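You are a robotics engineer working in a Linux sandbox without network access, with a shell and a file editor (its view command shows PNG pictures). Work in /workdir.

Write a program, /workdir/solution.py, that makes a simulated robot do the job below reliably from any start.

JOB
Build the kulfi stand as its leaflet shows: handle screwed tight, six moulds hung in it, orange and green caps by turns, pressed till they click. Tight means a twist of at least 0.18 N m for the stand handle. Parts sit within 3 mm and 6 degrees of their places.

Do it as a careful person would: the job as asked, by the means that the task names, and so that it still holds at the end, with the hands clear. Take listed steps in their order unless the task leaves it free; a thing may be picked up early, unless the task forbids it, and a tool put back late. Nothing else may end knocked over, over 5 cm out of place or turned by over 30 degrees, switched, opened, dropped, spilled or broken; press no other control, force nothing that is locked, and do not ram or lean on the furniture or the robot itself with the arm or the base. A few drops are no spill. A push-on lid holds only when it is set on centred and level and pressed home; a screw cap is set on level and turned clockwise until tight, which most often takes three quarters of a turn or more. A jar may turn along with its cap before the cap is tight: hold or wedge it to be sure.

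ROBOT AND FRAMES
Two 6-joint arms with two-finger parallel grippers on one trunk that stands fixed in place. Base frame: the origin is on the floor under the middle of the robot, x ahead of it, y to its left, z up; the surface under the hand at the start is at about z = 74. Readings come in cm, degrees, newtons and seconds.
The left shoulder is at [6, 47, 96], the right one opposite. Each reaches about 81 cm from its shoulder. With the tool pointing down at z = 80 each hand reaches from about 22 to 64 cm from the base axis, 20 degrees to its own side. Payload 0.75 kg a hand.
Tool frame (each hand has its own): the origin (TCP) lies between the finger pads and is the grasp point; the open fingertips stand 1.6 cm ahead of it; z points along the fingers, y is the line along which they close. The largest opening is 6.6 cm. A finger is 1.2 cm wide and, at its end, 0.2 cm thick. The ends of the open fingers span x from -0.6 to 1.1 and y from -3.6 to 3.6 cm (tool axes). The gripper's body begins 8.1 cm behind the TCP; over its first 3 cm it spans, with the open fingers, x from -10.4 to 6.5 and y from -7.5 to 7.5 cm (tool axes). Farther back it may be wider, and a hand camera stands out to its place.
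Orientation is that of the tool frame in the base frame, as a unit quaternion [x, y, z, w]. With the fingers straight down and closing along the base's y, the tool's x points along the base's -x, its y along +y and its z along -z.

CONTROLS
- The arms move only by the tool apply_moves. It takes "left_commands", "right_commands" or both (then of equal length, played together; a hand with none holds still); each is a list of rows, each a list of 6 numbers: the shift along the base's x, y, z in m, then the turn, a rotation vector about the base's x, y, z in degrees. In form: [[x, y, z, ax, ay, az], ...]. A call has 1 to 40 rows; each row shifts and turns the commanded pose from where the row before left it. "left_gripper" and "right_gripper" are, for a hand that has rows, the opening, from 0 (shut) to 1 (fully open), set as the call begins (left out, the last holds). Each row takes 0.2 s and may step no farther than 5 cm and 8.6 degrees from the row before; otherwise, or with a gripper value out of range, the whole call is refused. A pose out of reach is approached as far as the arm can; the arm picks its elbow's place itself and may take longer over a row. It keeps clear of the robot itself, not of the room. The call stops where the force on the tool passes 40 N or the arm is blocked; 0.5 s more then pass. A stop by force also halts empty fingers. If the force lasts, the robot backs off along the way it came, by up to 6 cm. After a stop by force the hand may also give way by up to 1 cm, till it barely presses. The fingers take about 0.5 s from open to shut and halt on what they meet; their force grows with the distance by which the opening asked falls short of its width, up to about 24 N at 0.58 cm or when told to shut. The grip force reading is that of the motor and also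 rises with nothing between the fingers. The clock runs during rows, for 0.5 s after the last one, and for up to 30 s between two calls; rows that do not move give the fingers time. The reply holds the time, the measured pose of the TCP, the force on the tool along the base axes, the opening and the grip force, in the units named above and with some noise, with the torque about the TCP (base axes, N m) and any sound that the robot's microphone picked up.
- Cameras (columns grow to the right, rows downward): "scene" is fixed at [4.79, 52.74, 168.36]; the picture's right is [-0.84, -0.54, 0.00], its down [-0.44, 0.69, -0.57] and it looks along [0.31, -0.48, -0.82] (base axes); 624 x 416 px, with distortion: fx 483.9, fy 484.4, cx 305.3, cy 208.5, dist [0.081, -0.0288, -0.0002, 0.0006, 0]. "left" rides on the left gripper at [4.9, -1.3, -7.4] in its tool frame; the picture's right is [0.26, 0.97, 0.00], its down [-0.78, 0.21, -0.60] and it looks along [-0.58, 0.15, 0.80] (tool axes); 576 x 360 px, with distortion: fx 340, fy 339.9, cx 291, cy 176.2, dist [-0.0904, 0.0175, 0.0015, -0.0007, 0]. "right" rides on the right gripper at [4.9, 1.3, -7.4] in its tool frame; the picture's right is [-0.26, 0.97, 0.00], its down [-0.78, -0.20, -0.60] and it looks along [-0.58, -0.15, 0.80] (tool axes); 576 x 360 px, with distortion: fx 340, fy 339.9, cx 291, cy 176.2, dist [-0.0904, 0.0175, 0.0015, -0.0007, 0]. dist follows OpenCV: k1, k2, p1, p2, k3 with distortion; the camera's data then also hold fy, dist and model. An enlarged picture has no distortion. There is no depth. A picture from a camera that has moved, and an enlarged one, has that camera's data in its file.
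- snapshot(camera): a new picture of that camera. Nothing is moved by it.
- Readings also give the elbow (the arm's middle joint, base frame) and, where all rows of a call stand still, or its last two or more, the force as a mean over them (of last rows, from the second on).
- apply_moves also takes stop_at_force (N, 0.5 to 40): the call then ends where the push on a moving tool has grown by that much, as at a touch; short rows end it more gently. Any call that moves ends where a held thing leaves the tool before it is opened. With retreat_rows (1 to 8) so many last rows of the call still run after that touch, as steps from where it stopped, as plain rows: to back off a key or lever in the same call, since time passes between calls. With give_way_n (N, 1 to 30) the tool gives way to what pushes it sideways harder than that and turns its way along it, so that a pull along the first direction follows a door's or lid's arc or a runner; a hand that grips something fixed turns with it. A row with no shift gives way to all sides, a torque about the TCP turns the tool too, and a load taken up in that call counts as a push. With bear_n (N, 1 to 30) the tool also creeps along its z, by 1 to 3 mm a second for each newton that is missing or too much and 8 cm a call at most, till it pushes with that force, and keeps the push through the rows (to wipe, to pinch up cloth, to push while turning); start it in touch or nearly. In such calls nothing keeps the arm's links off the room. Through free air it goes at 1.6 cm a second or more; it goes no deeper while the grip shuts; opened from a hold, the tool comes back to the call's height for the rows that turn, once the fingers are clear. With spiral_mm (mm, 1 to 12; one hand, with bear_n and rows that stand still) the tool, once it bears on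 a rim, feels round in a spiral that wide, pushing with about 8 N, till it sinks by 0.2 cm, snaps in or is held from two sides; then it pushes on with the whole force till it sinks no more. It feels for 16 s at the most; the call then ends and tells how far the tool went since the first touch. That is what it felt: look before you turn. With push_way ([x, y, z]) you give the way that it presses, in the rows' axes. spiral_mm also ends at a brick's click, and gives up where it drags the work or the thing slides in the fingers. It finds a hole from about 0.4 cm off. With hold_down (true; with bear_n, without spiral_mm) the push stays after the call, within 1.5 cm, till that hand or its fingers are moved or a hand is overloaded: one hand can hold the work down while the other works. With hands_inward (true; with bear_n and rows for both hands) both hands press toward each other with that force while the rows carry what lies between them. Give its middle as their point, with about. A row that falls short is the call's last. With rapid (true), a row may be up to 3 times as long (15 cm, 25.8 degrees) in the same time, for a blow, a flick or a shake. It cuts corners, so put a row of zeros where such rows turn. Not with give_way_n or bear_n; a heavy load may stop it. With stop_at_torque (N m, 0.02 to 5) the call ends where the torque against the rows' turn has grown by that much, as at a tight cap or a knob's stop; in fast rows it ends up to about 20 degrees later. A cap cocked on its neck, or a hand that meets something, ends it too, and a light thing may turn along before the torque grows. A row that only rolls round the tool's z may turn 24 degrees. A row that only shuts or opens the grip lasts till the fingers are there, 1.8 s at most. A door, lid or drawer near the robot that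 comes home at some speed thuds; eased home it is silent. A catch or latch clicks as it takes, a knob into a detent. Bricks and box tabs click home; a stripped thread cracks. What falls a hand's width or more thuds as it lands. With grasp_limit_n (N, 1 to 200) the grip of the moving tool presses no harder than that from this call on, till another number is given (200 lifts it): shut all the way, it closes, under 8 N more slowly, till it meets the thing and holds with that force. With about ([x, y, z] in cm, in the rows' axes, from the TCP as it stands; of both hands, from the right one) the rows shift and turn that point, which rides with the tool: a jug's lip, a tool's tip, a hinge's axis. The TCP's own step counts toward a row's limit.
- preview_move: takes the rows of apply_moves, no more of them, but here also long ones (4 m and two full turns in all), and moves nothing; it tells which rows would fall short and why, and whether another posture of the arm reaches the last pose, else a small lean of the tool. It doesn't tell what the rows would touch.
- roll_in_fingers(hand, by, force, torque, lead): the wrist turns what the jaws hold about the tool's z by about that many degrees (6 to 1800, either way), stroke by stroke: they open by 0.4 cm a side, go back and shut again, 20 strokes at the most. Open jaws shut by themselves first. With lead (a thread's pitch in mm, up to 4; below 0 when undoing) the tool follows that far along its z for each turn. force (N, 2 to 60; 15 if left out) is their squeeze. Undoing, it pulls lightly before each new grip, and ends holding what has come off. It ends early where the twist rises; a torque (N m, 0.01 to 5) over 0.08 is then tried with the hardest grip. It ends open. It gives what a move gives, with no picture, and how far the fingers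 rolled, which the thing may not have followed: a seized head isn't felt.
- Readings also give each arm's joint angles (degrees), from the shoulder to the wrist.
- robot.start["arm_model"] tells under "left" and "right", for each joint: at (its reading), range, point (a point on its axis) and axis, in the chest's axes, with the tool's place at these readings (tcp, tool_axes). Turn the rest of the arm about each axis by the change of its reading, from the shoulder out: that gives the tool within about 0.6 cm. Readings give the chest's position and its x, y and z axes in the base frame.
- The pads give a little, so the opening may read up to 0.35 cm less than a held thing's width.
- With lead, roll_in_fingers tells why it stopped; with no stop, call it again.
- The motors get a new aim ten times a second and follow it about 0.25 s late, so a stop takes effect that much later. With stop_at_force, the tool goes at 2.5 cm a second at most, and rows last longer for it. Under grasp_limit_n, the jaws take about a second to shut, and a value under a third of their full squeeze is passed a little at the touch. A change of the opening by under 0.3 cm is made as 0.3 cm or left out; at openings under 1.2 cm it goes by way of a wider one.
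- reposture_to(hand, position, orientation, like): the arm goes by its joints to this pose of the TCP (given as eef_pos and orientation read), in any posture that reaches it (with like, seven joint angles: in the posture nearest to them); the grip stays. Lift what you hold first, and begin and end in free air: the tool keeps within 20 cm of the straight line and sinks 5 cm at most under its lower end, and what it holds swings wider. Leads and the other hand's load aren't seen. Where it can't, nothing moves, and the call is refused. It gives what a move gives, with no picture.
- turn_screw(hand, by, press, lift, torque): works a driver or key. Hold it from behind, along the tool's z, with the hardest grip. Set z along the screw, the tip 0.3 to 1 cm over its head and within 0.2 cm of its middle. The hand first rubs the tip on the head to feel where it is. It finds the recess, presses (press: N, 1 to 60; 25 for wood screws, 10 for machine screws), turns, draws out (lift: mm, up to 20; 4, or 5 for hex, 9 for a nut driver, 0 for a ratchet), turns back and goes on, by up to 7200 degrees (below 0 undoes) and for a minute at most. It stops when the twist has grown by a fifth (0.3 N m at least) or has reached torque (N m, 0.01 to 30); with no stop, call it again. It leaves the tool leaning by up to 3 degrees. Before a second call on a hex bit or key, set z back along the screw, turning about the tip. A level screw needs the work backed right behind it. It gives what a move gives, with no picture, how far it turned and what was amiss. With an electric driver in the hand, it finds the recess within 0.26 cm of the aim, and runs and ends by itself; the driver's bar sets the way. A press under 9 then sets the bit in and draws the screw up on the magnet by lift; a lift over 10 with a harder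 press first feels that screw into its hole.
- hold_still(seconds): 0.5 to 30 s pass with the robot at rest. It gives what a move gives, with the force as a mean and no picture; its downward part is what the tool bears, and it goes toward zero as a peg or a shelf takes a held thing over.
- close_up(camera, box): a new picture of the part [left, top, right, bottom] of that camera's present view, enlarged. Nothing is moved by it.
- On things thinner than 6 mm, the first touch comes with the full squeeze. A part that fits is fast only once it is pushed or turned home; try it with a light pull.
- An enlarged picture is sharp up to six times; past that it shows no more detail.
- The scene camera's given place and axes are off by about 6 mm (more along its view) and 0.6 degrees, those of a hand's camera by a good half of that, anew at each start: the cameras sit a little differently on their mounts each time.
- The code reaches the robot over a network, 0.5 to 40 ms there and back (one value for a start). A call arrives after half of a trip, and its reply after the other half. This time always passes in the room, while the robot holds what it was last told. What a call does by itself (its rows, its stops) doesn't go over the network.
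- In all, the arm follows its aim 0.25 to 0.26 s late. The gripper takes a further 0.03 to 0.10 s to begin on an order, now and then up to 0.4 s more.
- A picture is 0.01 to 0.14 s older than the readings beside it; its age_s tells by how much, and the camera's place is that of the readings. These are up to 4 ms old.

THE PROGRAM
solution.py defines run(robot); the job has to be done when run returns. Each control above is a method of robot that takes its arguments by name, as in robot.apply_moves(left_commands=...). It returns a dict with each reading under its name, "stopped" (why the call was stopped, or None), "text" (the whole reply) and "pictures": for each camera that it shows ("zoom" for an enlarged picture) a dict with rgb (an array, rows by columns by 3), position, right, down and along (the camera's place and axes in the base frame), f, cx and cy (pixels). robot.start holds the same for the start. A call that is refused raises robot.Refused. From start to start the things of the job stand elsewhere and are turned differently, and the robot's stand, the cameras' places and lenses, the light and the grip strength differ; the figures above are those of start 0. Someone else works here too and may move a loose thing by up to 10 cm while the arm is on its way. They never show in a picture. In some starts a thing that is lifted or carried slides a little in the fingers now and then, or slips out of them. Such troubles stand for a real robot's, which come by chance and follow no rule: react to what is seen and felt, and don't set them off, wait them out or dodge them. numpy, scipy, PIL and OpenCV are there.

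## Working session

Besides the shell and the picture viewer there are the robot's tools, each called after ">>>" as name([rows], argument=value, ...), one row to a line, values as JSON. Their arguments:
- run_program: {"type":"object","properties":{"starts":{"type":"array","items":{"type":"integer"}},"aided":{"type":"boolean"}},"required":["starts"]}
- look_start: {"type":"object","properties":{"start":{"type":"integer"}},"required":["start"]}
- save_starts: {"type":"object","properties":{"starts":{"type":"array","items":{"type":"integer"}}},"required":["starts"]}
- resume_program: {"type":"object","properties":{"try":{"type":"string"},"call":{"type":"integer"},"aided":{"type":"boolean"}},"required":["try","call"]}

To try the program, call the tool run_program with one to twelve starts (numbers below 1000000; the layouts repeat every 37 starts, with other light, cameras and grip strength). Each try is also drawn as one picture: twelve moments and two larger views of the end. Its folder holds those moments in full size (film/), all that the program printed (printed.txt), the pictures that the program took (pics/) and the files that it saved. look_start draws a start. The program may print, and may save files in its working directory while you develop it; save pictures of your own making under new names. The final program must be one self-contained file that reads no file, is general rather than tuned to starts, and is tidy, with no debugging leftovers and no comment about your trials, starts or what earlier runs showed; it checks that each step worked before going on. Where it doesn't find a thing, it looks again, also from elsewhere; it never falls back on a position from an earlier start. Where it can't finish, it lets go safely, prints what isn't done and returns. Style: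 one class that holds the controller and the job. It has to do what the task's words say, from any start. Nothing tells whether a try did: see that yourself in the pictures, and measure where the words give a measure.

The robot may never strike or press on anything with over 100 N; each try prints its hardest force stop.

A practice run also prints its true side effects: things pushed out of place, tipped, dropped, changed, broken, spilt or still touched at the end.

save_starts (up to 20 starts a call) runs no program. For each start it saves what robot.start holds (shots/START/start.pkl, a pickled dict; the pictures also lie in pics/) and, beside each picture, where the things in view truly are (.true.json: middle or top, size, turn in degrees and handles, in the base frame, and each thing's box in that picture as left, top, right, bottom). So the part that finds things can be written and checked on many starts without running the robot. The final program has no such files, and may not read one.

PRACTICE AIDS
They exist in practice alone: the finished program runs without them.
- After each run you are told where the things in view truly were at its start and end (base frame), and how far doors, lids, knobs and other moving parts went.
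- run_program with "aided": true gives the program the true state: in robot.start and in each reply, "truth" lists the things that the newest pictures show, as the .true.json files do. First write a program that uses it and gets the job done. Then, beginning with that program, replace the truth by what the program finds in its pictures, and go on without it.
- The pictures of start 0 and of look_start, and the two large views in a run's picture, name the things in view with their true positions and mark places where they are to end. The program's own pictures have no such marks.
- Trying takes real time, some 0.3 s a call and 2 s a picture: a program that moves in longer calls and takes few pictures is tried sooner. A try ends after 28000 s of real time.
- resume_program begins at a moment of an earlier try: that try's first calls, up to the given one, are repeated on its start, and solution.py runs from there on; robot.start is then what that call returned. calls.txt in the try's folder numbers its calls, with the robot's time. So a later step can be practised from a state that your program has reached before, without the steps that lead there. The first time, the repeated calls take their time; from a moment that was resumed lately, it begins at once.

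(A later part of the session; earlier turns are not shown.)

```bash
cd /workdir && W=280 ./p 1 | grep -v -e 'look_at' -e '> take' -e 'lift = True' -e 'take = True' | head -100
```

```text
/workdir/runs/022_start1
[321 356s] RESTORED /workdir/runs/019_start1/ck_321_handle.pkl
[327 366s] rate = handle[28.28  0.02 88.01] t0.2 s0.77 r1.61 d0.07 off[0.28 0.12 0.31] tilt0
[330 368s] rate = handle[28.27  0.01 87.98] t0.2 s0.76 r1.64 d0.04 off[0.27 0.11 0.28] tilt0
[337 373s] grip handle[28.27  0.01 87.98] t0.2 visit(left lean-0 tilt0 az-105 c0.17 o4.5) = True
[389 424s] tighten left = 0.43
[395 429s] screw_handle = True
[402 437s] measure_stand = True
[402 437s] off[0.24 0.18 0.05] tilt0 holed disc [28.0, -0.2, 82.0] yaw-44.0 tilt0 z[81.0, 83.0] 76.34 stand handle [28.0, -0.2, 87.2] yaw20.0 tilt0 z[83.0, 91.4]
[402 437s] CHECKPOINT screwed
[402 437s] > fetch [mould[41.4  33.1  79.17] t0.3, mould[53.17 17.36 79.67] t0.2, mould[53.04 25.39 79.73] t0.4 ..6] [mould[32.72 -4.3  80.43] t0.0]
[402 437s]  plan_move = plan(0.36 visit(left lean-0 tilt0 az165 c0.08 o5.8) -> visit(left lean-0 tilt0 az-30 c0.29 o5.8))
[408 448s]   rate = mould[41.47 33.12 78.75] t0.8 s0.68 r1.44 d0.04 off[ 0.07  0.32 -0.35] tilt0
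[411 450s]   rate = mould[41.48 33.12 78.8 ] t0.9 s0.63 r1.37 d0.02 off[ 0.08  0.32 -0.3 ] tilt0
[416 454s]   grip mould[41.48 33.12 78.8 ] t0.9 visit(left lean-0 tilt0 az165 c0.08 o5.8) = True
[418 456s] fetch = left
[418 456s] > set_down left [mould[32.72 -4.3  80.43] t0.0]
[419 456s]  measure_hold = mould[41.38 33.14 83.89] t0.7 s0.67 d0.03 off[-0.02  0.34  0.09] tilt0
[422 462s]  measure_hold = mould[32.81 -4.45 87.96] t0.2 s0.73 d0.03 off[0.31 0.25 0.16] tilt0
[422 462s]  bring = visit(left lean-0 tilt0 az165 c0.81 o5.8)
[426 465s]  lower left [32.72 -4.3  75.98] [0. 0. 1.] 0.30 = 0.43
[432 469s]  release left 5.80 = pic432
[432 469s]  rate = mould[32.71 -4.39 80.21] t0.6 s0.69 r1.45 d0.04 off[0.31 0.21 0.11] tilt0
[432 469s] set_down = True
[432 469s] off[0.31 0.21 0.11] tilt0 kulfi mould [32.4, -4.6, 80.1] yaw159.0 tilt0 z[75.8, 84.4] holed disc [28.0, -0.2, 82.0] yaw-44.0 tilt0 z[81.0, 83.0]
[432 469s] > fetch [mould[53.17 17.36 79.67] t0.2, mould[53.04 25.39 79.73] t0.4, mould[45.11 17.34 79.66] t0.9 ..5] [mould[26.77 -6.05 80.43] t0.0]
[432 469s]  plan_move = plan(0.26 visit(left lean-0 tilt1 az150 c0.08 o5.8) -> visit(left lean-0 tilt0 az-135 c0.17 o5.8))
[435 473s]   rate = mould[45.06 25.33 79.43] t0.8 s0.70 r1.47 d0.06 off[ 0.06  0.33 -0.07] tilt0
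[438 475s]   rate = mould[45.09 25.35 79.67] t1.5 s0.64 r1.39 d0.02 off[0.09 0.35 0.17] tilt0
[443 480s]   grip mould[45.09 25.35 79.67] t1.5 visit(left lean-0 tilt1 az150 c0.08 o5.8) = True
[445 483s] fetch = left
[445 483s] > set_down left [mould[26.77 -6.05 80.43] t0.0]
[446 483s]  measure_hold = mould[45.13 25.31 87.28] t0.8 s0.74 d0.03 off[0.03 0.41 0.18] tilt1
[449 492s]  measure_hold = mould[26.95 -6.2  88.08] t0.6 s0.62 d0.03 off[0.35 0.2  0.18] tilt0
[449 492s]  bring = visit(left lean-1 tilt1 az-135 c0.18 o5.8)
[455 497s]  lower left [26.77 -6.05 75.98] [0. 0. 1.] 0.30 = 0.09
[461 501s]  release left 5.80 = pic461
[461 501s]  rate = mould[26.78 -6.08 80.27] t0.7 s0.65 r1.38 d0.04 off[0.28 0.22 0.17] tilt0
[461 501s] set_down = True
[461 501s] off[0.28 0.22 0.17] tilt0 kulfi mould [26.5, -6.3, 80.1] yaw165.0 tilt0 z[75.8, 84.4] holed disc [28.0, -0.2, 82.0] yaw-44.0 tilt0 z[81.0, 83.0]
[461 501s] CHECKPOINT moulds
[461 501s] > fetch [orange cap[ 37.34 -35.11  75.92] t0.7, orange cap[ 24.79 -25.36  75.67] t10.2, orange cap[ 25.55 -35.28  75.73] t11.5] [orange cap[32.74 -4.42 84.11] t0.0]
[461 501s]  plan_move = plan(0.26 visit(right lean-0 tilt1 az-150 c0.09 o6.4) -> visit(right lean-0 tilt0 az165 c0.16 o6.4))
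[465 505s]   rate = orange cap[ 37.3  -35.08  76.05] t2.4 s0.89 r1.49 d0.04 off[0.3  0.32 0.45] tilt0
[468 506s]   rate = orange cap[ 37.31 -35.08  76.03] t0.1 s0.85 r1.49 d0.02 off[0.31 0.32 0.43] tilt0
[473 510s]   grip orange cap[ 37.31 -35.08  76.03] t0.1 visit(right lean-0 tilt1 az-150 c0.09 o6.4) = True
[475 512s] fetch = right
[475 512s] tcp[ 37.54 -34.97  81.57] gap4.69 G32 F[-0.4  0.  -2.6] T[ 0.03 -0.16  0.01]
[476 512s] measure_hold = orange cap[ 37.35 -35.1   80.53] t0.4 s0.89 d0.03 off[0.35 0.3  0.33] tilt0
[481 522s] measure_hold = orange cap[32.76 -4.55 88.09] t0.3 s0.84 d0.03 off[0.26 0.35 0.39] tilt0
[481 522s] bring = visit(right lean0 tilt0 az165 c0.19 o6.4)
[488 536s] measure_stand = True
[488 536s] measure_hold = orange cap[32.74 -4.64 87.78] t0.2 s0.83 d0.03 off[0.24 0.26 0.08] tilt0
[488 536s] sight = [pic485, pic488]
[488 536s] mould mould[32.71 -4.43 80.21] t0.0 mould[32.71 -4.42 80.19] t1.2 s0.63 d0.03 off[0.31 0.18 0.09] tilt0 off[0.22 0.19 0.04] tilt0
[500 542s] CHECKPOINT cap
[502 543s] lower right [32.68 -4.34 84.09] [0. 0. 1.] 0.30 = -0.08
[503 543s] tcp[32.84 -4.27 86.13] gap4.69 G32 F[-0.3 -0.4  0.2] T[-0.09 -0.01  0.02] orange cap [32.4, -4.6, 84.7] yaw46.0 tilt0 z[83.9, 85.5] kulfi mould [32.4, -4.6, 80.1] yaw159.0 tilt0 z[75.8, 84.4]
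[505 544s] lower right [32.68 -4.34 83.69] [0. 0. 1.] 0.30 = 0.04
[506 544s] tcp[32.85 -4.24 85.85] gap4.69 G33 F[0.5 0.1 2.4] T[-0.14  0.05 -0.02] orange cap [32.4, -4.6, 84.5] yaw46.0 tilt0 z[83.7, 85.3] kulfi mould [32.4, -4.6, 80.1] yaw159.0 tilt0 z[75.8, 84.4]
[508 546s] lower right [32.68 -4.34 83.29] [0. 0. 1.] 0.30 = 0.07
[509 546s] tcp[32.83 -4.3  85.47] gap4.69 G33 F[0.7 1.4 6.2] T[-0.13  0.06 -0.01] orange cap [32.4, -4.6, 84.1] yaw46.0 tilt0 z[83.3, 84.9] kulfi mould [32.4, -4.6, 80.1] yaw159.0 tilt0 z[75.8, 84.4]
[511 547s] lower right [32.68 -4.34 82.89] [0. 0. 1.] 0.30 = 0.35
[512 547s] tcp[32.89 -4.26 85.36] gap4.69 G33 F[ 0.1  2.  14.6] T[-0.27  0.34  0.02] orange cap [32.4, -4.6, 84.0] yaw47.0 tilt0 z[83.2, 84.8] kulfi mould [32.4, -4.6, 80.1] yaw159.0 tilt0 z[75.8, 84.4]
[514 548s] lower right [32.68 -4.34 82.49] [0. 0. 1.] 0.30 = 0.75
[515 548s] tcp[32.9  -4.25 85.36] gap4.69 G33 F[-0.4 -2.5 14. ] T[-0.53  0.26  0.03] orange cap [32.4, -4.5, 84.0] yaw47.0 tilt0 z[83.2, 84.8] kulfi mould [32.4, -4.5, 80.1] yaw159.0 tilt0 z[75.8, 84.4]
[517 550s] lower right [32.68 -4.34 82.09] [0. 0. 1.] 0.30 = 1.17
[518 550s] tcp[32.95 -4.16 85.39] gap4.69 G33 F[-2.1 -4.1 15.2] T[-0.56  0.34  0.01] orange cap [32.5, -4.5, 84.0] yaw47.0 tilt0 z[83.2, 84.8] kulfi mould [32.5, -4.4, 80.1] yaw159.0 tilt0 z[75.8, 84.4]
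[520 552s] lower right [32.68 -4.34 81.69] [0. 0. 1.] 0.30 = 1.51
[521 552s] tcp[32.97 -4.15 85.32] gap4.71 G33 F[-3.  -7.8 18.1] T[-0.41  0.21  0.07] orange cap [32.5, -4.4, 84.0] yaw47.0 tilt0 z[83.2, 84.8] kulfi mould [32.5, -4.4, 80.1] yaw159.0 tilt0 z[75.8, 84.4]
[523 553s] lower right [32.68 -4.34 83.49] [0. 0. 1.] 0.30 = -0.14
[529 557s] release right 6.40 = pic529
[530 557s] orange cap [32.4, -4.5, 84.0] yaw46.0 tilt0 z[83.2, 84.8]
[530 557s] > fetch [green cap[ 37.58 -42.91  75.89] t0.3, green cap[ 26.93 -45.97  75.79] t11.7, green cap[0.  0.  0.8] t0.0] [green cap[26.8  -6.04 84.17] t0.0]
[541 570s]  candidates green cap [green cap[17.78 24.29 75.4 ] t0.0, green cap[17.78 21.29 75.4 ] t0.0, green cap[17.78 17.29 75.4 ] t0.0 ..100] [pic535, pic538, pic541] 60 green cap[0.  0.  0.8] t0.0 = [green cap[35.47 27.29 75.82] t10.2 s0.33 r0.19 d0.25, green cap[36.99 14.83 
[541 570s]  search_for green cap[0.  0.  0.8] t0.0 [pic535, pic538, pic541] * = False
[551 583s]  candidates green cap [green cap[ 31.28 -21.21  75.4 ] t0.0, green cap[ 31.28 -20.71  75.4 ] t0.0, green cap[ 24.78 -25.21  75.4 ] t0.0 ..98] [pic545, pic548, pic551] 60 green cap[0.  0.  0.8] t0.0 = [green cap[ 31.42 -21.32  75.65] t11.2 s0.90 r1.55 d0.04, green cap[ 
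[557 590s]  rate = green cap[ 31.44 -21.32  75.7 ] t12.5 s0.89 r1.57 d0.03 off[0.24 0.38 0.4 ] tilt13
[557 590s]  confirm green cap[ 31.44 -21.32  75.7 ] t12.5 = None
[557 590s]  search_for green cap[ 31.44 -21.32  75.7 ] t12.5 [pic545, pic548, pic551] * = True
[557 590s]  plan_move = plan(0.23 visit(right lean-0 tilt0 az-165 c0.09 o6.4) -> visit(right lean-0 tilt0 az-120 c0.14 o6.4))
[561 595s]   rate = green cap[ 37.55 -42.85  76.03] t2.8 s0.90 r1.50 d0.04 off[0.35 0.35 0.43] tilt0
[564 597s]   rate = green cap[ 37.55 -42.86  76.02] t1.3 s0.85 r1.50 d0.02 off[0.35 0.34 0.42] tilt0
[573 603s]   grip green cap[ 37.55 -42.86  76.02] t1.3 visit(right lean-0 tilt0 az-165 c0.09 o6.4) = True
[575 605s] fetch = right
[575 605s] tcp[ 38.06 -42.82  81.71] gap4.69 G33 F[-1.   0.2 -4. ] T[ 0.04 -0.11  0.01]
[576 605s] measure_hold = green cap[ 37.62 -42.95  80.63] t0.9 s0.85 d0.03 off[0.42 0.35 0.43] tilt0
[579 610s] measure_hold = green cap[26.74 -6.16 88.09] t0.8 s0.86 d0.03 off[0.24 0.34 0.49] tilt1
[579 610s] bring = visit(right lean-1 tilt1 az-135 c0.19 o6.4)
[585 621s] measure_stand = True
[585 621s] measure_hold = green cap[26.7  -6.26 87.66] t1.3 s0.88 d0.03 off[0.3  0.24 0.06] tilt1
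[585 621s] sight = [pic582, pic585]
[585 621s] mould mould[26.81 -6.04 80.26] t0.0 mould[26.79 -6.07 80.17] t0.7 s0.65 d0.03 off[0.29 0.23 0.07] tilt0 off[0.22 0.19 0.04] tilt0
[597 627s] CHECKPOINT cap
[599 629s] lower right [26.75 -6.03 84.07] [0. 0. 1.] 0.30 = -0.18
[600 629s] tcp[27.11 -5.7  86.25] gap4.69 G32 F[-0.6 -2.8  1.7] T[ 0.04 -0.01 -0.02] green cap [26.5, -6.4, 84.6] yaw123.0 tilt0 z[83.8, 85.4] kulfi mould [26.5, -6.3, 80.1] yaw165.0 tilt0 z[75.8, 84.4]
[602 630s] lower right [26.75 -6.03 83.67] [0. 0. 1.] 0.30 = -0.19
[603 630s] tcp[27.09 -5.71 85.84] gap4.69 G33 F[-1.3 -1.8  1.1] T[-0.14  0.09 -0.03] green cap [26.5, -6.4, 84.2] yaw123.0 tilt0 z[83.4, 85.0] kulfi mould [26.5, -6.3, 80.1] yaw165.0 tilt0 z[75.8, 84.4]
[605 631s] lower right [26.75 -6.03 83.27] [0. 0. 1.] 0.30 = 0.11
[606 631s] tcp[27.07 -5.58 85.74] gap4.69 G32 F[-0.7  0.6  5.2] T[-0.21  0.07  0.01] green cap [26.5, -6.2, 84.1] yaw123.0 tilt0 z[83.3, 84.9] kulfi mould [26.5, -6.3, 80.1] yaw166.0 tilt0 z[75.8, 84.4]
```

```bash
cd /workdir && wc -l src/*.py && ls runs | tail -30
```

```text
  233 src/10_geometry.py
  206 src/20_shapes.py
  131 src/30_pictures.py
  241 src/40_finding.py
  239 src/50_controller.py
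   90 src/55_world.py
  232 src/60_planning.py
  240 src/65_handling.py
  130 src/70_job.py
    3 src/90_run.py
 1745 total
006_start2
007_start2
007_start8
008_start2
009_start0
009_start1
009_start19
009_start27
009_start35
009_start6
010_start0
010_start1
010_start19
010_start27
010_start35
010_start6
011_start1
011_start27
012_start1
013_start1
014_start1
015_start1
016_start1
016_start27
017_start1
018_start1
019_start1
020_start1
021_start1
022_start1
```

```bash
cd /workdir && cat src/00*.py src/10_geometry.py src/20_shapes.py
```

```text
"""Builds the kulfi stand with two arms and their hand cameras.

The arms first calibrate themselves from overlapping pictures of the table. Every part is then
found by matching its outline in several pictures, and looked at again before it is taken, in the
hand, and once it is in place. Lengths are in cm and angles in degrees, in the calibrated base frame.
"""
from functools import lru_cache
from itertools import product
from types import SimpleNamespace as Record

import cv2
import numpy as np
from scipy import ndimage
from scipy.sparse import coo_matrix
from scipy.sparse.csgraph import connected_components, dijkstra
from scipy.spatial import ConvexHull, KDTree
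from scipy.spatial.transform import Rotation

# ---------------------------------------------------------------- geometry

X, Y, UP = np.eye(3)


def unit(v):
    v = np.asarray(v, float)
    return v / np.maximum(np.linalg.norm(v, axis=-1, keepdims=True), 1e-12)


def length(v):
    return np.linalg.norm(v, axis=-1)


def turn(vector):
    """Rotation matrix of a rotation vector."""
    return Rotation.from_rotvec(np.array(vector, float), degrees=True).as_matrix()


def turn_of(matrix):
    """Rotation vector of a rotation matrix."""
    return Rotation.from_matrix(matrix).as_rotvec(degrees=True)


def turns_between(frames):
    """Rotation vectors that lead from each frame to the next."""
    return turn_of(frames[1:] @ np.swapaxes(frames[:-1], 1, 2))


def spin(axis, angle):
    """Rotation matrices about the coordinate axis 0, 1 or 2."""
    angle = np.radians(angle)
    i, j = (axis + 1) % 3, (axis + 2) % 3
    matrix = np.zeros(np.shape(angle) + (3, 3))
    matrix[..., axis, axis] = 1
    matrix[..., i, i] = matrix[..., j, j] = np.cos(angle)
    matrix[..., j, i], matrix[..., i, j] = np.sin(angle), -np.sin(angle)
    return matrix


def angle_between(a, b):
    return np.degrees(np.arctan2(length(np.cross(a, b)), (a * b).sum(-1)))


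def swing(a, b):
    """The shortest rotation that takes direction a to direction b."""
    return turn(unit(np.cross(a, b)) * angle_between(a, b))


def frame_along(axis):
    """A frame whose z is the given axis."""
    return swing(UP, axis) if axis[2] > -0.999 else swing(-UP, axis) @ spin(0, 180)


def bearing(v):
    return np.degrees(np.arctan2(v[..., 1], v[..., 0]))


def heading(angle):
    return spin(2, angle)[..., 0]


def box(xs, ys, zs):
    return np.array(list(product(xs, ys, zs)), float)


def hull(points):
    """A convex body: its corners, and its faces as rows (normal, offset)."""
    shell = ConvexHull(points)
    return Record(corners=shell.points[shell.vertices], faces=np.unique(shell.equations.round(4), axis=0))


def placed(body, origin, frame):
    normals = body.faces[:, :3] @ frame.T
    return Record(corners=body.corners @ frame.T + origin, faces=np.c_[normals, body.faces[:, 3] - normals @ origin])


def distance_to(body, points):
    """Signed distance of points from a convex body; near its corners it reads short."""
    return (body.faces[:, :3] @ points.T + body.faces[:, 3:]).max(0)


def skin_of_bodies(bodies):
    """Points that fill convex bodies coarsely."""
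    shares = np.array([0, 0.25, 0.5])[:, None, None, None]
    return np.concatenate([(shares * b.corners[:, None] + (1 - shares) * b.corners).reshape(-1, 3) for b in bodies])


def hidden(points, eye, bodies, margin=0.0):
    """Which points lie behind or in one of the bodies, seen from the eye."""
    covered = np.zeros(len(points), bool)
    for body in bodies:
        near = (body.faces[:, :3] @ eye + body.faces[:, 3] - margin)[:, None]
        far = body.faces[:, :3] @ points.T + body.faces[:, 3:] - margin
        if ((near[:, 0] > 0) & (far.min(1, initial=1) > 0)).any():
            continue
        crossing = near / np.where(near == far, 1e-9, near - far)
        enter = np.where(far <= near, crossing, 0).max(0, initial=0)
        leave = np.where(far > near, crossing, 1).min(0, initial=1)
        covered |= enter < leave
    return covered


def circle(centre, axis, radius, count):
    """Points on a circle, and its tangents there."""
    frame = frame_along(axis)
    angles = np.arange(count) * 360 / count
    return centre + radius * heading(angles) @ frame.T, heading(angles + 90) @ frame.T


def segment(start, end, step):
    """Points on a straight line, and its tangents there."""
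    count = max(2, int(length(end - start) / step))
    share = (np.arange(count)[:, None] + 0.5) / count
    return start + share * (end - start), np.tile(unit(end - start), (count, 1))


def joined(curves):
    return tuple(np.concatenate(column) for column in zip(*curves))


# ---------------------------------------------------------------- the robot

UPPER_ARM, FOREARM, HAND = np.hypot(30, 6), 30.0, 20.0
ELBOW_OFFSET = np.degrees(np.arctan2(6, 30))
JOINT_LOW = np.array([-60, -66, 18, -120, 14, -170.0])    # clear of limits, full stretch and a straight wrist
JOINT_HIGH = np.array([120, 69.3, 168, 120, 122, 170.0])
HOME = np.array([-5.0, -25, 100, 0, 100, 0])
FULL_GAP, FINGERTIP = 6.6, 1.6
PLATFORM = hull(box((-20, 17), (-65, 65), (70, 82)))
FOREARM_BODY = hull(box((-4, 4), (-4, 4), (-3, FOREARM + 3)))
FINGER_SECTIONS = ((1.6, -0.2, 0.85, 0.25), (0, -0.75, 1.15, 0.95), (-2.5, -1.85, 1.9, 2.25),
                   (-5, -2.7, 2.8, 2.7), (-6, -2.8, 2.8, 3.1), (-7.8, -2.4, 2.4, 3.0))    # z, x from, x to, thickness
CALIBRATION_SPREAD = np.r_[1, 2, 2, 4, 4, 4, [1] * 3, [0.4] * 6]    # joint zeros, shoulder, camera shift and turn


def shoulder(side):
    return np.array([6, -47.0 * side, 96])


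def forward(side, q):
    """TCP, tool frame, elbow and wrist at joint angles q; side is -1 for the left arm and 1 for the right."""
    q = np.moveaxis(np.asarray(q, float), -1, 0)
    base = spin(2, side * q[0])
    elbow = shoulder(side) + UPPER_ARM * (base @ spin(1, q[1] + ELBOW_OFFSET))[..., 2]
    forearm = base @ spin(1, q[1] + q[2])
    wrist = elbow + FOREARM * forearm[..., 2]
    frame = forearm @ spin(2, side * q[3]) @ spin(1, q[4]) @ spin(2, side * q[5])
    return wrist + HAND * frame[..., 2], frame, elbow, wrist


def inverse(side, tcp, frame):
    """Joint angles for tool poses; a pose out of reach comes out with a straight elbow."""
    wrist = tcp - HAND * frame[..., 2] - shoulder(side)
    reach = length(wrist)
    slope = angle_between(wrist, UP)

    def corner(near, far):
        return np.degrees(np.arccos(np.clip((near ** 2 + reach ** 2 - far ** 2) / (2 * near * reach), -1, 1)))

    upper, lower = slope - corner(UPPER_ARM, FOREARM), slope + corner(FOREARM, UPPER_ARM)
    rest = np.swapaxes(spin(2, bearing(wrist)) @ spin(1, lower), -1, -2) @ frame
    return np.stack([side * bearing(wrist), upper - ELBOW_OFFSET, lower - upper + ELBOW_OFFSET,
                     side * bearing(rest[..., 2]), angle_between(rest[..., 2], UP),
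                     side * bearing(rest[..., 2, :] * [-1, 1, 0])], -1)


def joint_room(q):
    """Degrees left to the nearest joint limit."""
    return np.minimum(q - JOINT_LOW, JOINT_HIGH - q).min(-1)


def joint_play(q, weight=0.0):
    """The edges of the band in which each joint's reading trails its command, with a weight in the hand."""
    tcp, _, elbow, wrist = forward(1, q)
    lever = length((0.75 * wrist + 0.25 * tcp - shoulder(1))[:2])
    torques = weight / 100 * np.array([0, length((tcp - shoulder(1))[:2]), length((tcp - elbow)[:2]), 0, 0, 0])
    middle = np.array([0, 0.034 * lever - 0.25, 0.42, 0, 0, 0]) + [0, 0.35, 0.22, 0, 0, 0] * torques
    half = np.array([0.15, 0.3 + 0.015 * lever, 0.35, 0.2, 0.22, 0.2]) + 0.1 * torques
    return middle + [-half, half]


def lens_place(side):
    return np.array([4.9, 1.3 * side, -7.4])


@lru_cache(None)
def gripper(side, gap_mm):
    """The gripper as convex bodies in the tool frame, the two fingers first."""
    half = gap_mm / 20
    fingers = [[(x, way * y, z) for z, left, right, thickness in FINGER_SECTIONS
                for x in (left, right) for y in (half, half + thickness)] for way in (1, -1)]
    rail = box((-2.2, 2.2), (-7.6, 7.6), (-8, -10.5))
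    camera = box((2, 6.5), (1.3 * side - 2, 1.3 * side + 2), (-7.9, -11))
    bracket = np.r_[box((-10.6, -6), (-3.2, 3.2), (-8.3, -13)), box((-12, -2), (-3.2, 3.2), (-11, -15))]
    wrist = box((-3.2, 3.2), (-3.8, 3.8), (-10, -23))
    return [hull(points) for points in (*fingers, rail, camera, bracket, wrist)]


def base_room(side, q):
    """How far the hand stays from the robot's platform and from the arm's own column."""
    tcp, frame = forward(side, q)[:2]
    points = np.concatenate([body.corners for body in gripper(side, 50)]) @ frame.T + tcp
    platform = np.maximum(points[:, 0] - 19, points[:, 2] - 83.7)
    column = np.maximum(length((points - shoulder(side))[:, :2]) - 12, points[:, 2] - 102)
    return min(platform.min(), column.min())


def aimed_camera(side, target, distance, azimuth, lean, roll, rise=0.2):
    """Tool pose whose camera sees the target from a distance, leaning from straight down towards an azimuth."""
    ray = unit(np.array([-0.58, -0.15 * side, 0.8]) + rise * np.array([0.78, 0.2 * side, 0.6]))
    frame = spin(2, azimuth) @ spin(1, -np.asarray(lean)) @ spin(2, roll) @ spin(1, 180) @ swing(ray, UP)
    return target - frame @ ray * np.asarray(distance)[..., None] - frame @ lens_place(side), frame


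# ---------------------------------------------------------------- the things of the job

TABLE, BOARD_TOP, RACK_TOP = 74.0, 74.8, 80.8
BOARD = (17.0, 12.5)                                      # half length and half width
RACK_ENDS, RACK_HALF_WIDTH = (-7.5, 16.5), 8.0            # in the mould board's frame
RACK_HOLES = box((-3.5, 4.5, 12.5), (-4, 4), (0,))
PEGS = box((-12.5,), (-4.5, 4.5), (0.5, 1.0, 1.5))[:, None] + 0.35 * heading(90.0 * np.arange(4))
DISC_HOLES = 6.2 * heading(60.0 * np.arange(6))
DISC_PLATE, HOLE_RADIUS = 0.38, 1.88


def turned_shape(profile, rings=(), recess=None, holes=(), colour=None, tinted=()):
    """A solid of revolution. Profile and rings are (radius, height); a recess is (radius, height, mouth radius)."""
    profile = np.array(profile, float)
    slices = [(a, b) for a, b in zip(profile, profile[1:]) if b[1] > a[1]]
    bodies = [hull(np.concatenate([circle(z * UP, UP, r, 12)[0] for r, z in ends])) for ends in slices]
    rim = np.r_[[(0.1, profile[0, 1])], profile, [(0.1, profile[-1, 1])]]
    stations = np.concatenate([np.linspace(a, b, int(length(b - a) / 0.9) + 1, endpoint=False)
                               for a, b in zip(rim, rim[1:])] + [rim[-1:]])
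    skin = np.concatenate([circle(z * UP, UP, r, int(2 * np.pi * r / 0.7) + 1)[0] for r, z in stations])
    return Record(profile=profile, slices=slices, rings=list(rings), recess=recess, holes=holes, wires=(),
                  bodies=bodies, skin=skin, height=profile[-1, 1], colour=colour, tinted=np.array(tinted, float))


def flat_shape(outlines, holes=(), bodies=()):
    """A thing known by closed outlines and holes in level planes."""
    wires = [(a, b) for corners in outlines for a, b in zip(corners, np.roll(corners, 1, 0))]
    skin = [box(*(np.linspace(low, high, int((high - low) / 0.9) + 1) for low, high in zip(b.min(0), b.max(0))))
            for b in bodies]
    return Record(profile=(), slices=(), rings=[], recess=None, holes=holes, wires=wires, height=0.0, colour=None,
                  bodies=[hull(b) for b in bodies], skin=np.concatenate(skin + [np.zeros((0, 3))]))


def rectangle(xs, ys, z):
    return box(xs, ys, (z,))[[0, 1, 3, 2]]


def rack_shape():
    top, xs, w = RACK_TOP - BOARD_TOP, RACK_ENDS, RACK_HALF_WIDTH
    walls = [box(xs, (way * (w - 0.8), way * w), (0, top)) for way in (1, -1)]
    outlines = [rectangle((-BOARD[0], BOARD[0]), (-BOARD[1], BOARD[1]), 0), rectangle(xs, (-w, w), top)]
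    return flat_shape(outlines, [(hole + top * UP, HOLE_RADIUS) for hole in RACK_HOLES],
                      walls + [box(xs, (-w, w), (top - 0.4, top))])


def cap_shape(colour):
    return turned_shape([(2.4, 0), (2.4, 1.6)], colour=colour, tinted=circle(1.6 * UP, UP, 1.4, 6)[0])


SHAPES = {
    'foot': turned_shape([(7.6, 0), (7.6, 0.45), (1, 0.8), (1, 1.2), (0.4, 1.2), (0.4, 10), (0.25, 10.2)]),
    'sleeve': turned_shape([(1, 0), (1, 5.8)], rings=[(0.5, 0), (0.5, 5.8)], colour='black',
                           tinted=np.outer(np.linspace(0.6, 5.2, 6), UP)),
    'disc': turned_shape([(8.8, 0), (8.8, DISC_PLATE), (1.2, DISC_PLATE), (1.2, 2)], rings=[(0.44, 2)],
                         holes=[(hole + DISC_PLATE * UP, HOLE_RADIUS) for hole in DISC_HOLES]),
    'handle': turned_shape([(1.08, 0), (1.08, 1.4), (0.78, 1.4), (0.78, 5.8), (1.46, 6.45), (1.46, 8), (1.08, 8.4)],
                           rings=[(0.5, 0)], colour='black', tinted=np.outer(np.linspace(0.6, 7.8, 8), UP)),
    'mould': turned_shape([(0.8, 0), (1.86, 5.3), (2.1, 5.6), (2.1, 8.0), (2.03, 8.6)], rings=[(1.85, 8.6)],
                          recess=(1.78, 8.0, 1.85), colour='steel', tinted=np.outer(np.linspace(1.5, 7.5, 7), UP)),
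    'orange cap': cap_shape('orange'),
    'green cap': cap_shape('green'),
    'cap board': flat_shape([rectangle((-BOARD[0], BOARD[0]), (-BOARD[1], BOARD[1]), 0)]),
    'rack': rack_shape(),
    'table edge': flat_shape([np.array([-20 * Y, 20 * Y])]),
}
GRIPS = {    # ways to hold a thing: height of the grasp on it, depth of the grasp in the fingers, cost
    'foot': [(8.3, 0.5, 0)],
    'sleeve': [(4.9, 0.6, 0), (5.0, 1.0, 0.3), (3.4, 0.9, 0.8)],
    'disc': [(1.45, 0.8, 0)],
    'handle': [(7.15, 0.6, 0), (7.15, 1.1, 0.8), (4.6, 0.9, 0.5), (2.8, 0.9, 1.5)],
    'mould': [(7.3, 0.6, 0), (7.7, 0.9, 0.3), (6.2, 1.0, 1.0)],
    'orange cap': [(0.95, 0.9, 0)],
    'green cap': [(0.95, 0.9, 0)],
}
BACK = np.array([0, 2, 4.5, 7.5])    # distances from a grasp on the open hand's way in and out


def thing(kind, origin, frame, **more):
    return Record(kind=kind, shape=SHAPES[kind], origin=np.array(origin, float), frame=frame, **more)


def resting_frame(axis):
    """The frame with that z whose y is level."""
    return spin(2, bearing(axis)) @ spin(1, angle_between(axis, UP))


def point_on(part, height):
    return part.origin + height * part.frame[:, 2]


def middle_of(part):
    return point_on(part, part.shape.height / 2)


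def tilt_of(part):
    return angle_between(part.frame[:, 2], UP)


def bodies_of(parts):
    return [placed(body, part.origin, part.frame) for part in parts for body in part.shape.bodies]


def skin_of(part):
    return part.shape.skin @ part.frame.T + part.origin


def hold_of(kind, height, depth, lean, across=0.25):
    """A thing's pose in the tool frame: gripped at a height on its axis, with the tool leaning from that axis."""
    frame = spin(1, 180 - lean).T
    return thing(kind, np.array([across, 0, depth]) - height * frame[:, 2], frame)


def width_of(hold):
    """How wide a thing is where the pads meet it."""
    radii, heights = hold.shape.profile.T
    return 2 * np.interp((np.array([0.25, 0, 0.8]) - hold.origin) @ hold.frame[:, 2], heights, radii)


@lru_cache(None)
def holds_for(kind):
    """The ways to hold a kind of thing in which the gripper clears it, each with a cost."""
    holds = [(hold_of(kind, height, depth, lean), cost + 0.012 * abs(lean) + 0.1 * (lean % 10))
             for height, depth, cost in GRIPS[kind] for lean in range(-135, 136, 5)]
    return [(hold, cost) for hold, cost in holds
            if min(distance_to(body, skin_of(hold) + back * UP).min()
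                   for body in gripper(1, round(10 * width_of(hold)) + 7) for back in BACK) > 0.03]


def carried(hold, tcp, frame):
    """Where a held thing is."""
    return thing(hold.kind, tcp + frame @ hold.origin, frame @ hold.frame)


def seen_from(part, tcp, frame):
    """A thing's pose in a tool's frame."""
    return thing(part.kind, (part.origin - tcp) @ frame, frame.T @ part.frame)


def tool_for(hold, origin, frame):
    """The tool poses that put a held thing at given poses."""
    tool = frame @ hold.frame.T
    return origin - tool @ hold.origin, tool


def self_hidden(shape, points, eye):
    """Which points of a solid of revolution the solid itself hides; all in its own frame."""
    covered = np.zeros(len(points), bool)
    sight = eye - points
    sight[:, 2] += 1e-9
    for (r0, z0), (r1, z1) in shape.slices:
        ends = (np.array([[z0 + 0.01], [z1 - 0.01]]) - points[:, 2]) / sight[:, 2]
        first, last = np.maximum(ends.min(0), 0), np.minimum(ends.max(0), 1)
        slope = (r1 - r0) / (z1 - z0)
        radius, growth = r0 - 0.01 + slope * (points[:, 2] - z0), slope * sight[:, 2]
        a = (sight[:, :2] ** 2).sum(1) - growth ** 2
        b = (sight[:, :2] * points[:, :2]).sum(1) - radius * growth
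        c = (points[:, :2] ** 2).sum(1) - radius ** 2
        t = np.array([first, last, np.clip(-b / np.maximum(a, 1e-9), first, last)])
        covered |= (first < last) & ((a * t * t + 2 * b * t + c).min(0) < 0)
    return covered


@lru_cache(None)
def fixed_edges(kind, step):
    shape = SHAPES[kind]
    rings = [(z * UP, r) for r, z in [*shape.profile, *shape.rings]] + list(shape.holes)
    return joined([circle(centre, UP, r, int(max(8, 2 * np.pi * r / step))) for centre, r in rings]
                  + [segment(a, b, step) for a, b in shape.wires])


def outline(part, eye, step):
    """Points and tangents of the part's edges and contours that face the eye."""
    shape, eye = part.shape, (eye - part.origin) @ part.frame
    curves = [fixed_edges(part.kind, step)]
    towards = unit(eye * [1, 1, 0])
    for (r0, z0), (r1, z1) in shape.slices:
        cosine = (r0 + (r1 - r0) / (z1 - z0) * (eye[2] - z0)) / max(length(eye[:2]), 1e-6)
        if z1 - z0 > step and abs(cosine) < 1:
            for way in (1, -1):
                out = cosine * towards + way * np.sqrt(1 - cosine ** 2) * np.array([-towards[1], towards[0], 0])
                curves.append(segment(z0 * UP + r0 * out, z1 * UP + r1 * out, step))
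    points, tangents = joined(curves)
    seen = ~(self_hidden(shape, points, eye) if shape.slices else hidden(points, eye, shape.bodies, -0.05))
    points, tangents = points[seen], tangents[seen]
    if shape.recess and eye[2] > shape.height:
        radius, z, mouth = shape.recess
        ring, along = circle(z * UP, UP, radius, int(2 * np.pi * radius / step))
        seen = length((ring + (eye - ring) * (shape.height - z) / (eye[2] - z))[:, :2]) < mouth - 0.1
        points, tangents = np.r_[points, ring[seen]], np.r_[tangents, along[seen]]
    return points @ part.frame.T + part.origin, tangents @ part.frame.T


def rest_poses(kind):
    """The ways a thing may rest: (height of its middle, tilt, bearings to try)."""
    ground, half = (TABLE + BOARD_TOP) / 2, SHAPES[kind].height / 2
    around = np.arange(0, 360, 12)
    return {'foot': [(TABLE + half, 0, [0])],
            'disc': [(BOARD_TOP + half, 0, np.arange(0, 60, 5))],
            'sleeve': [(ground + half, 0, [0]), (ground + 1, 90, np.arange(0, 180, 12))],
            'handle': [(ground + half, 0, [0]), (ground + 1.45, 89, around)],
            'mould': [(TABLE + half, 0, [0]), (BOARD_TOP + 0.2 + half, 0, [0]), (ground + 1.6, 82, around)],
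            'cap board': [(BOARD_TOP, 0, np.arange(-20, 21, 2))],
            'table edge': [(TABLE, 0, np.arange(-10, 11, 1))],
            'rack': [(BOARD_TOP, 0, np.arange(-20, 21, 2))]}.get(kind, [(ground + 0.2 + half, 0, [0])])

cat: 'src/00*.py': No such file or directory
```

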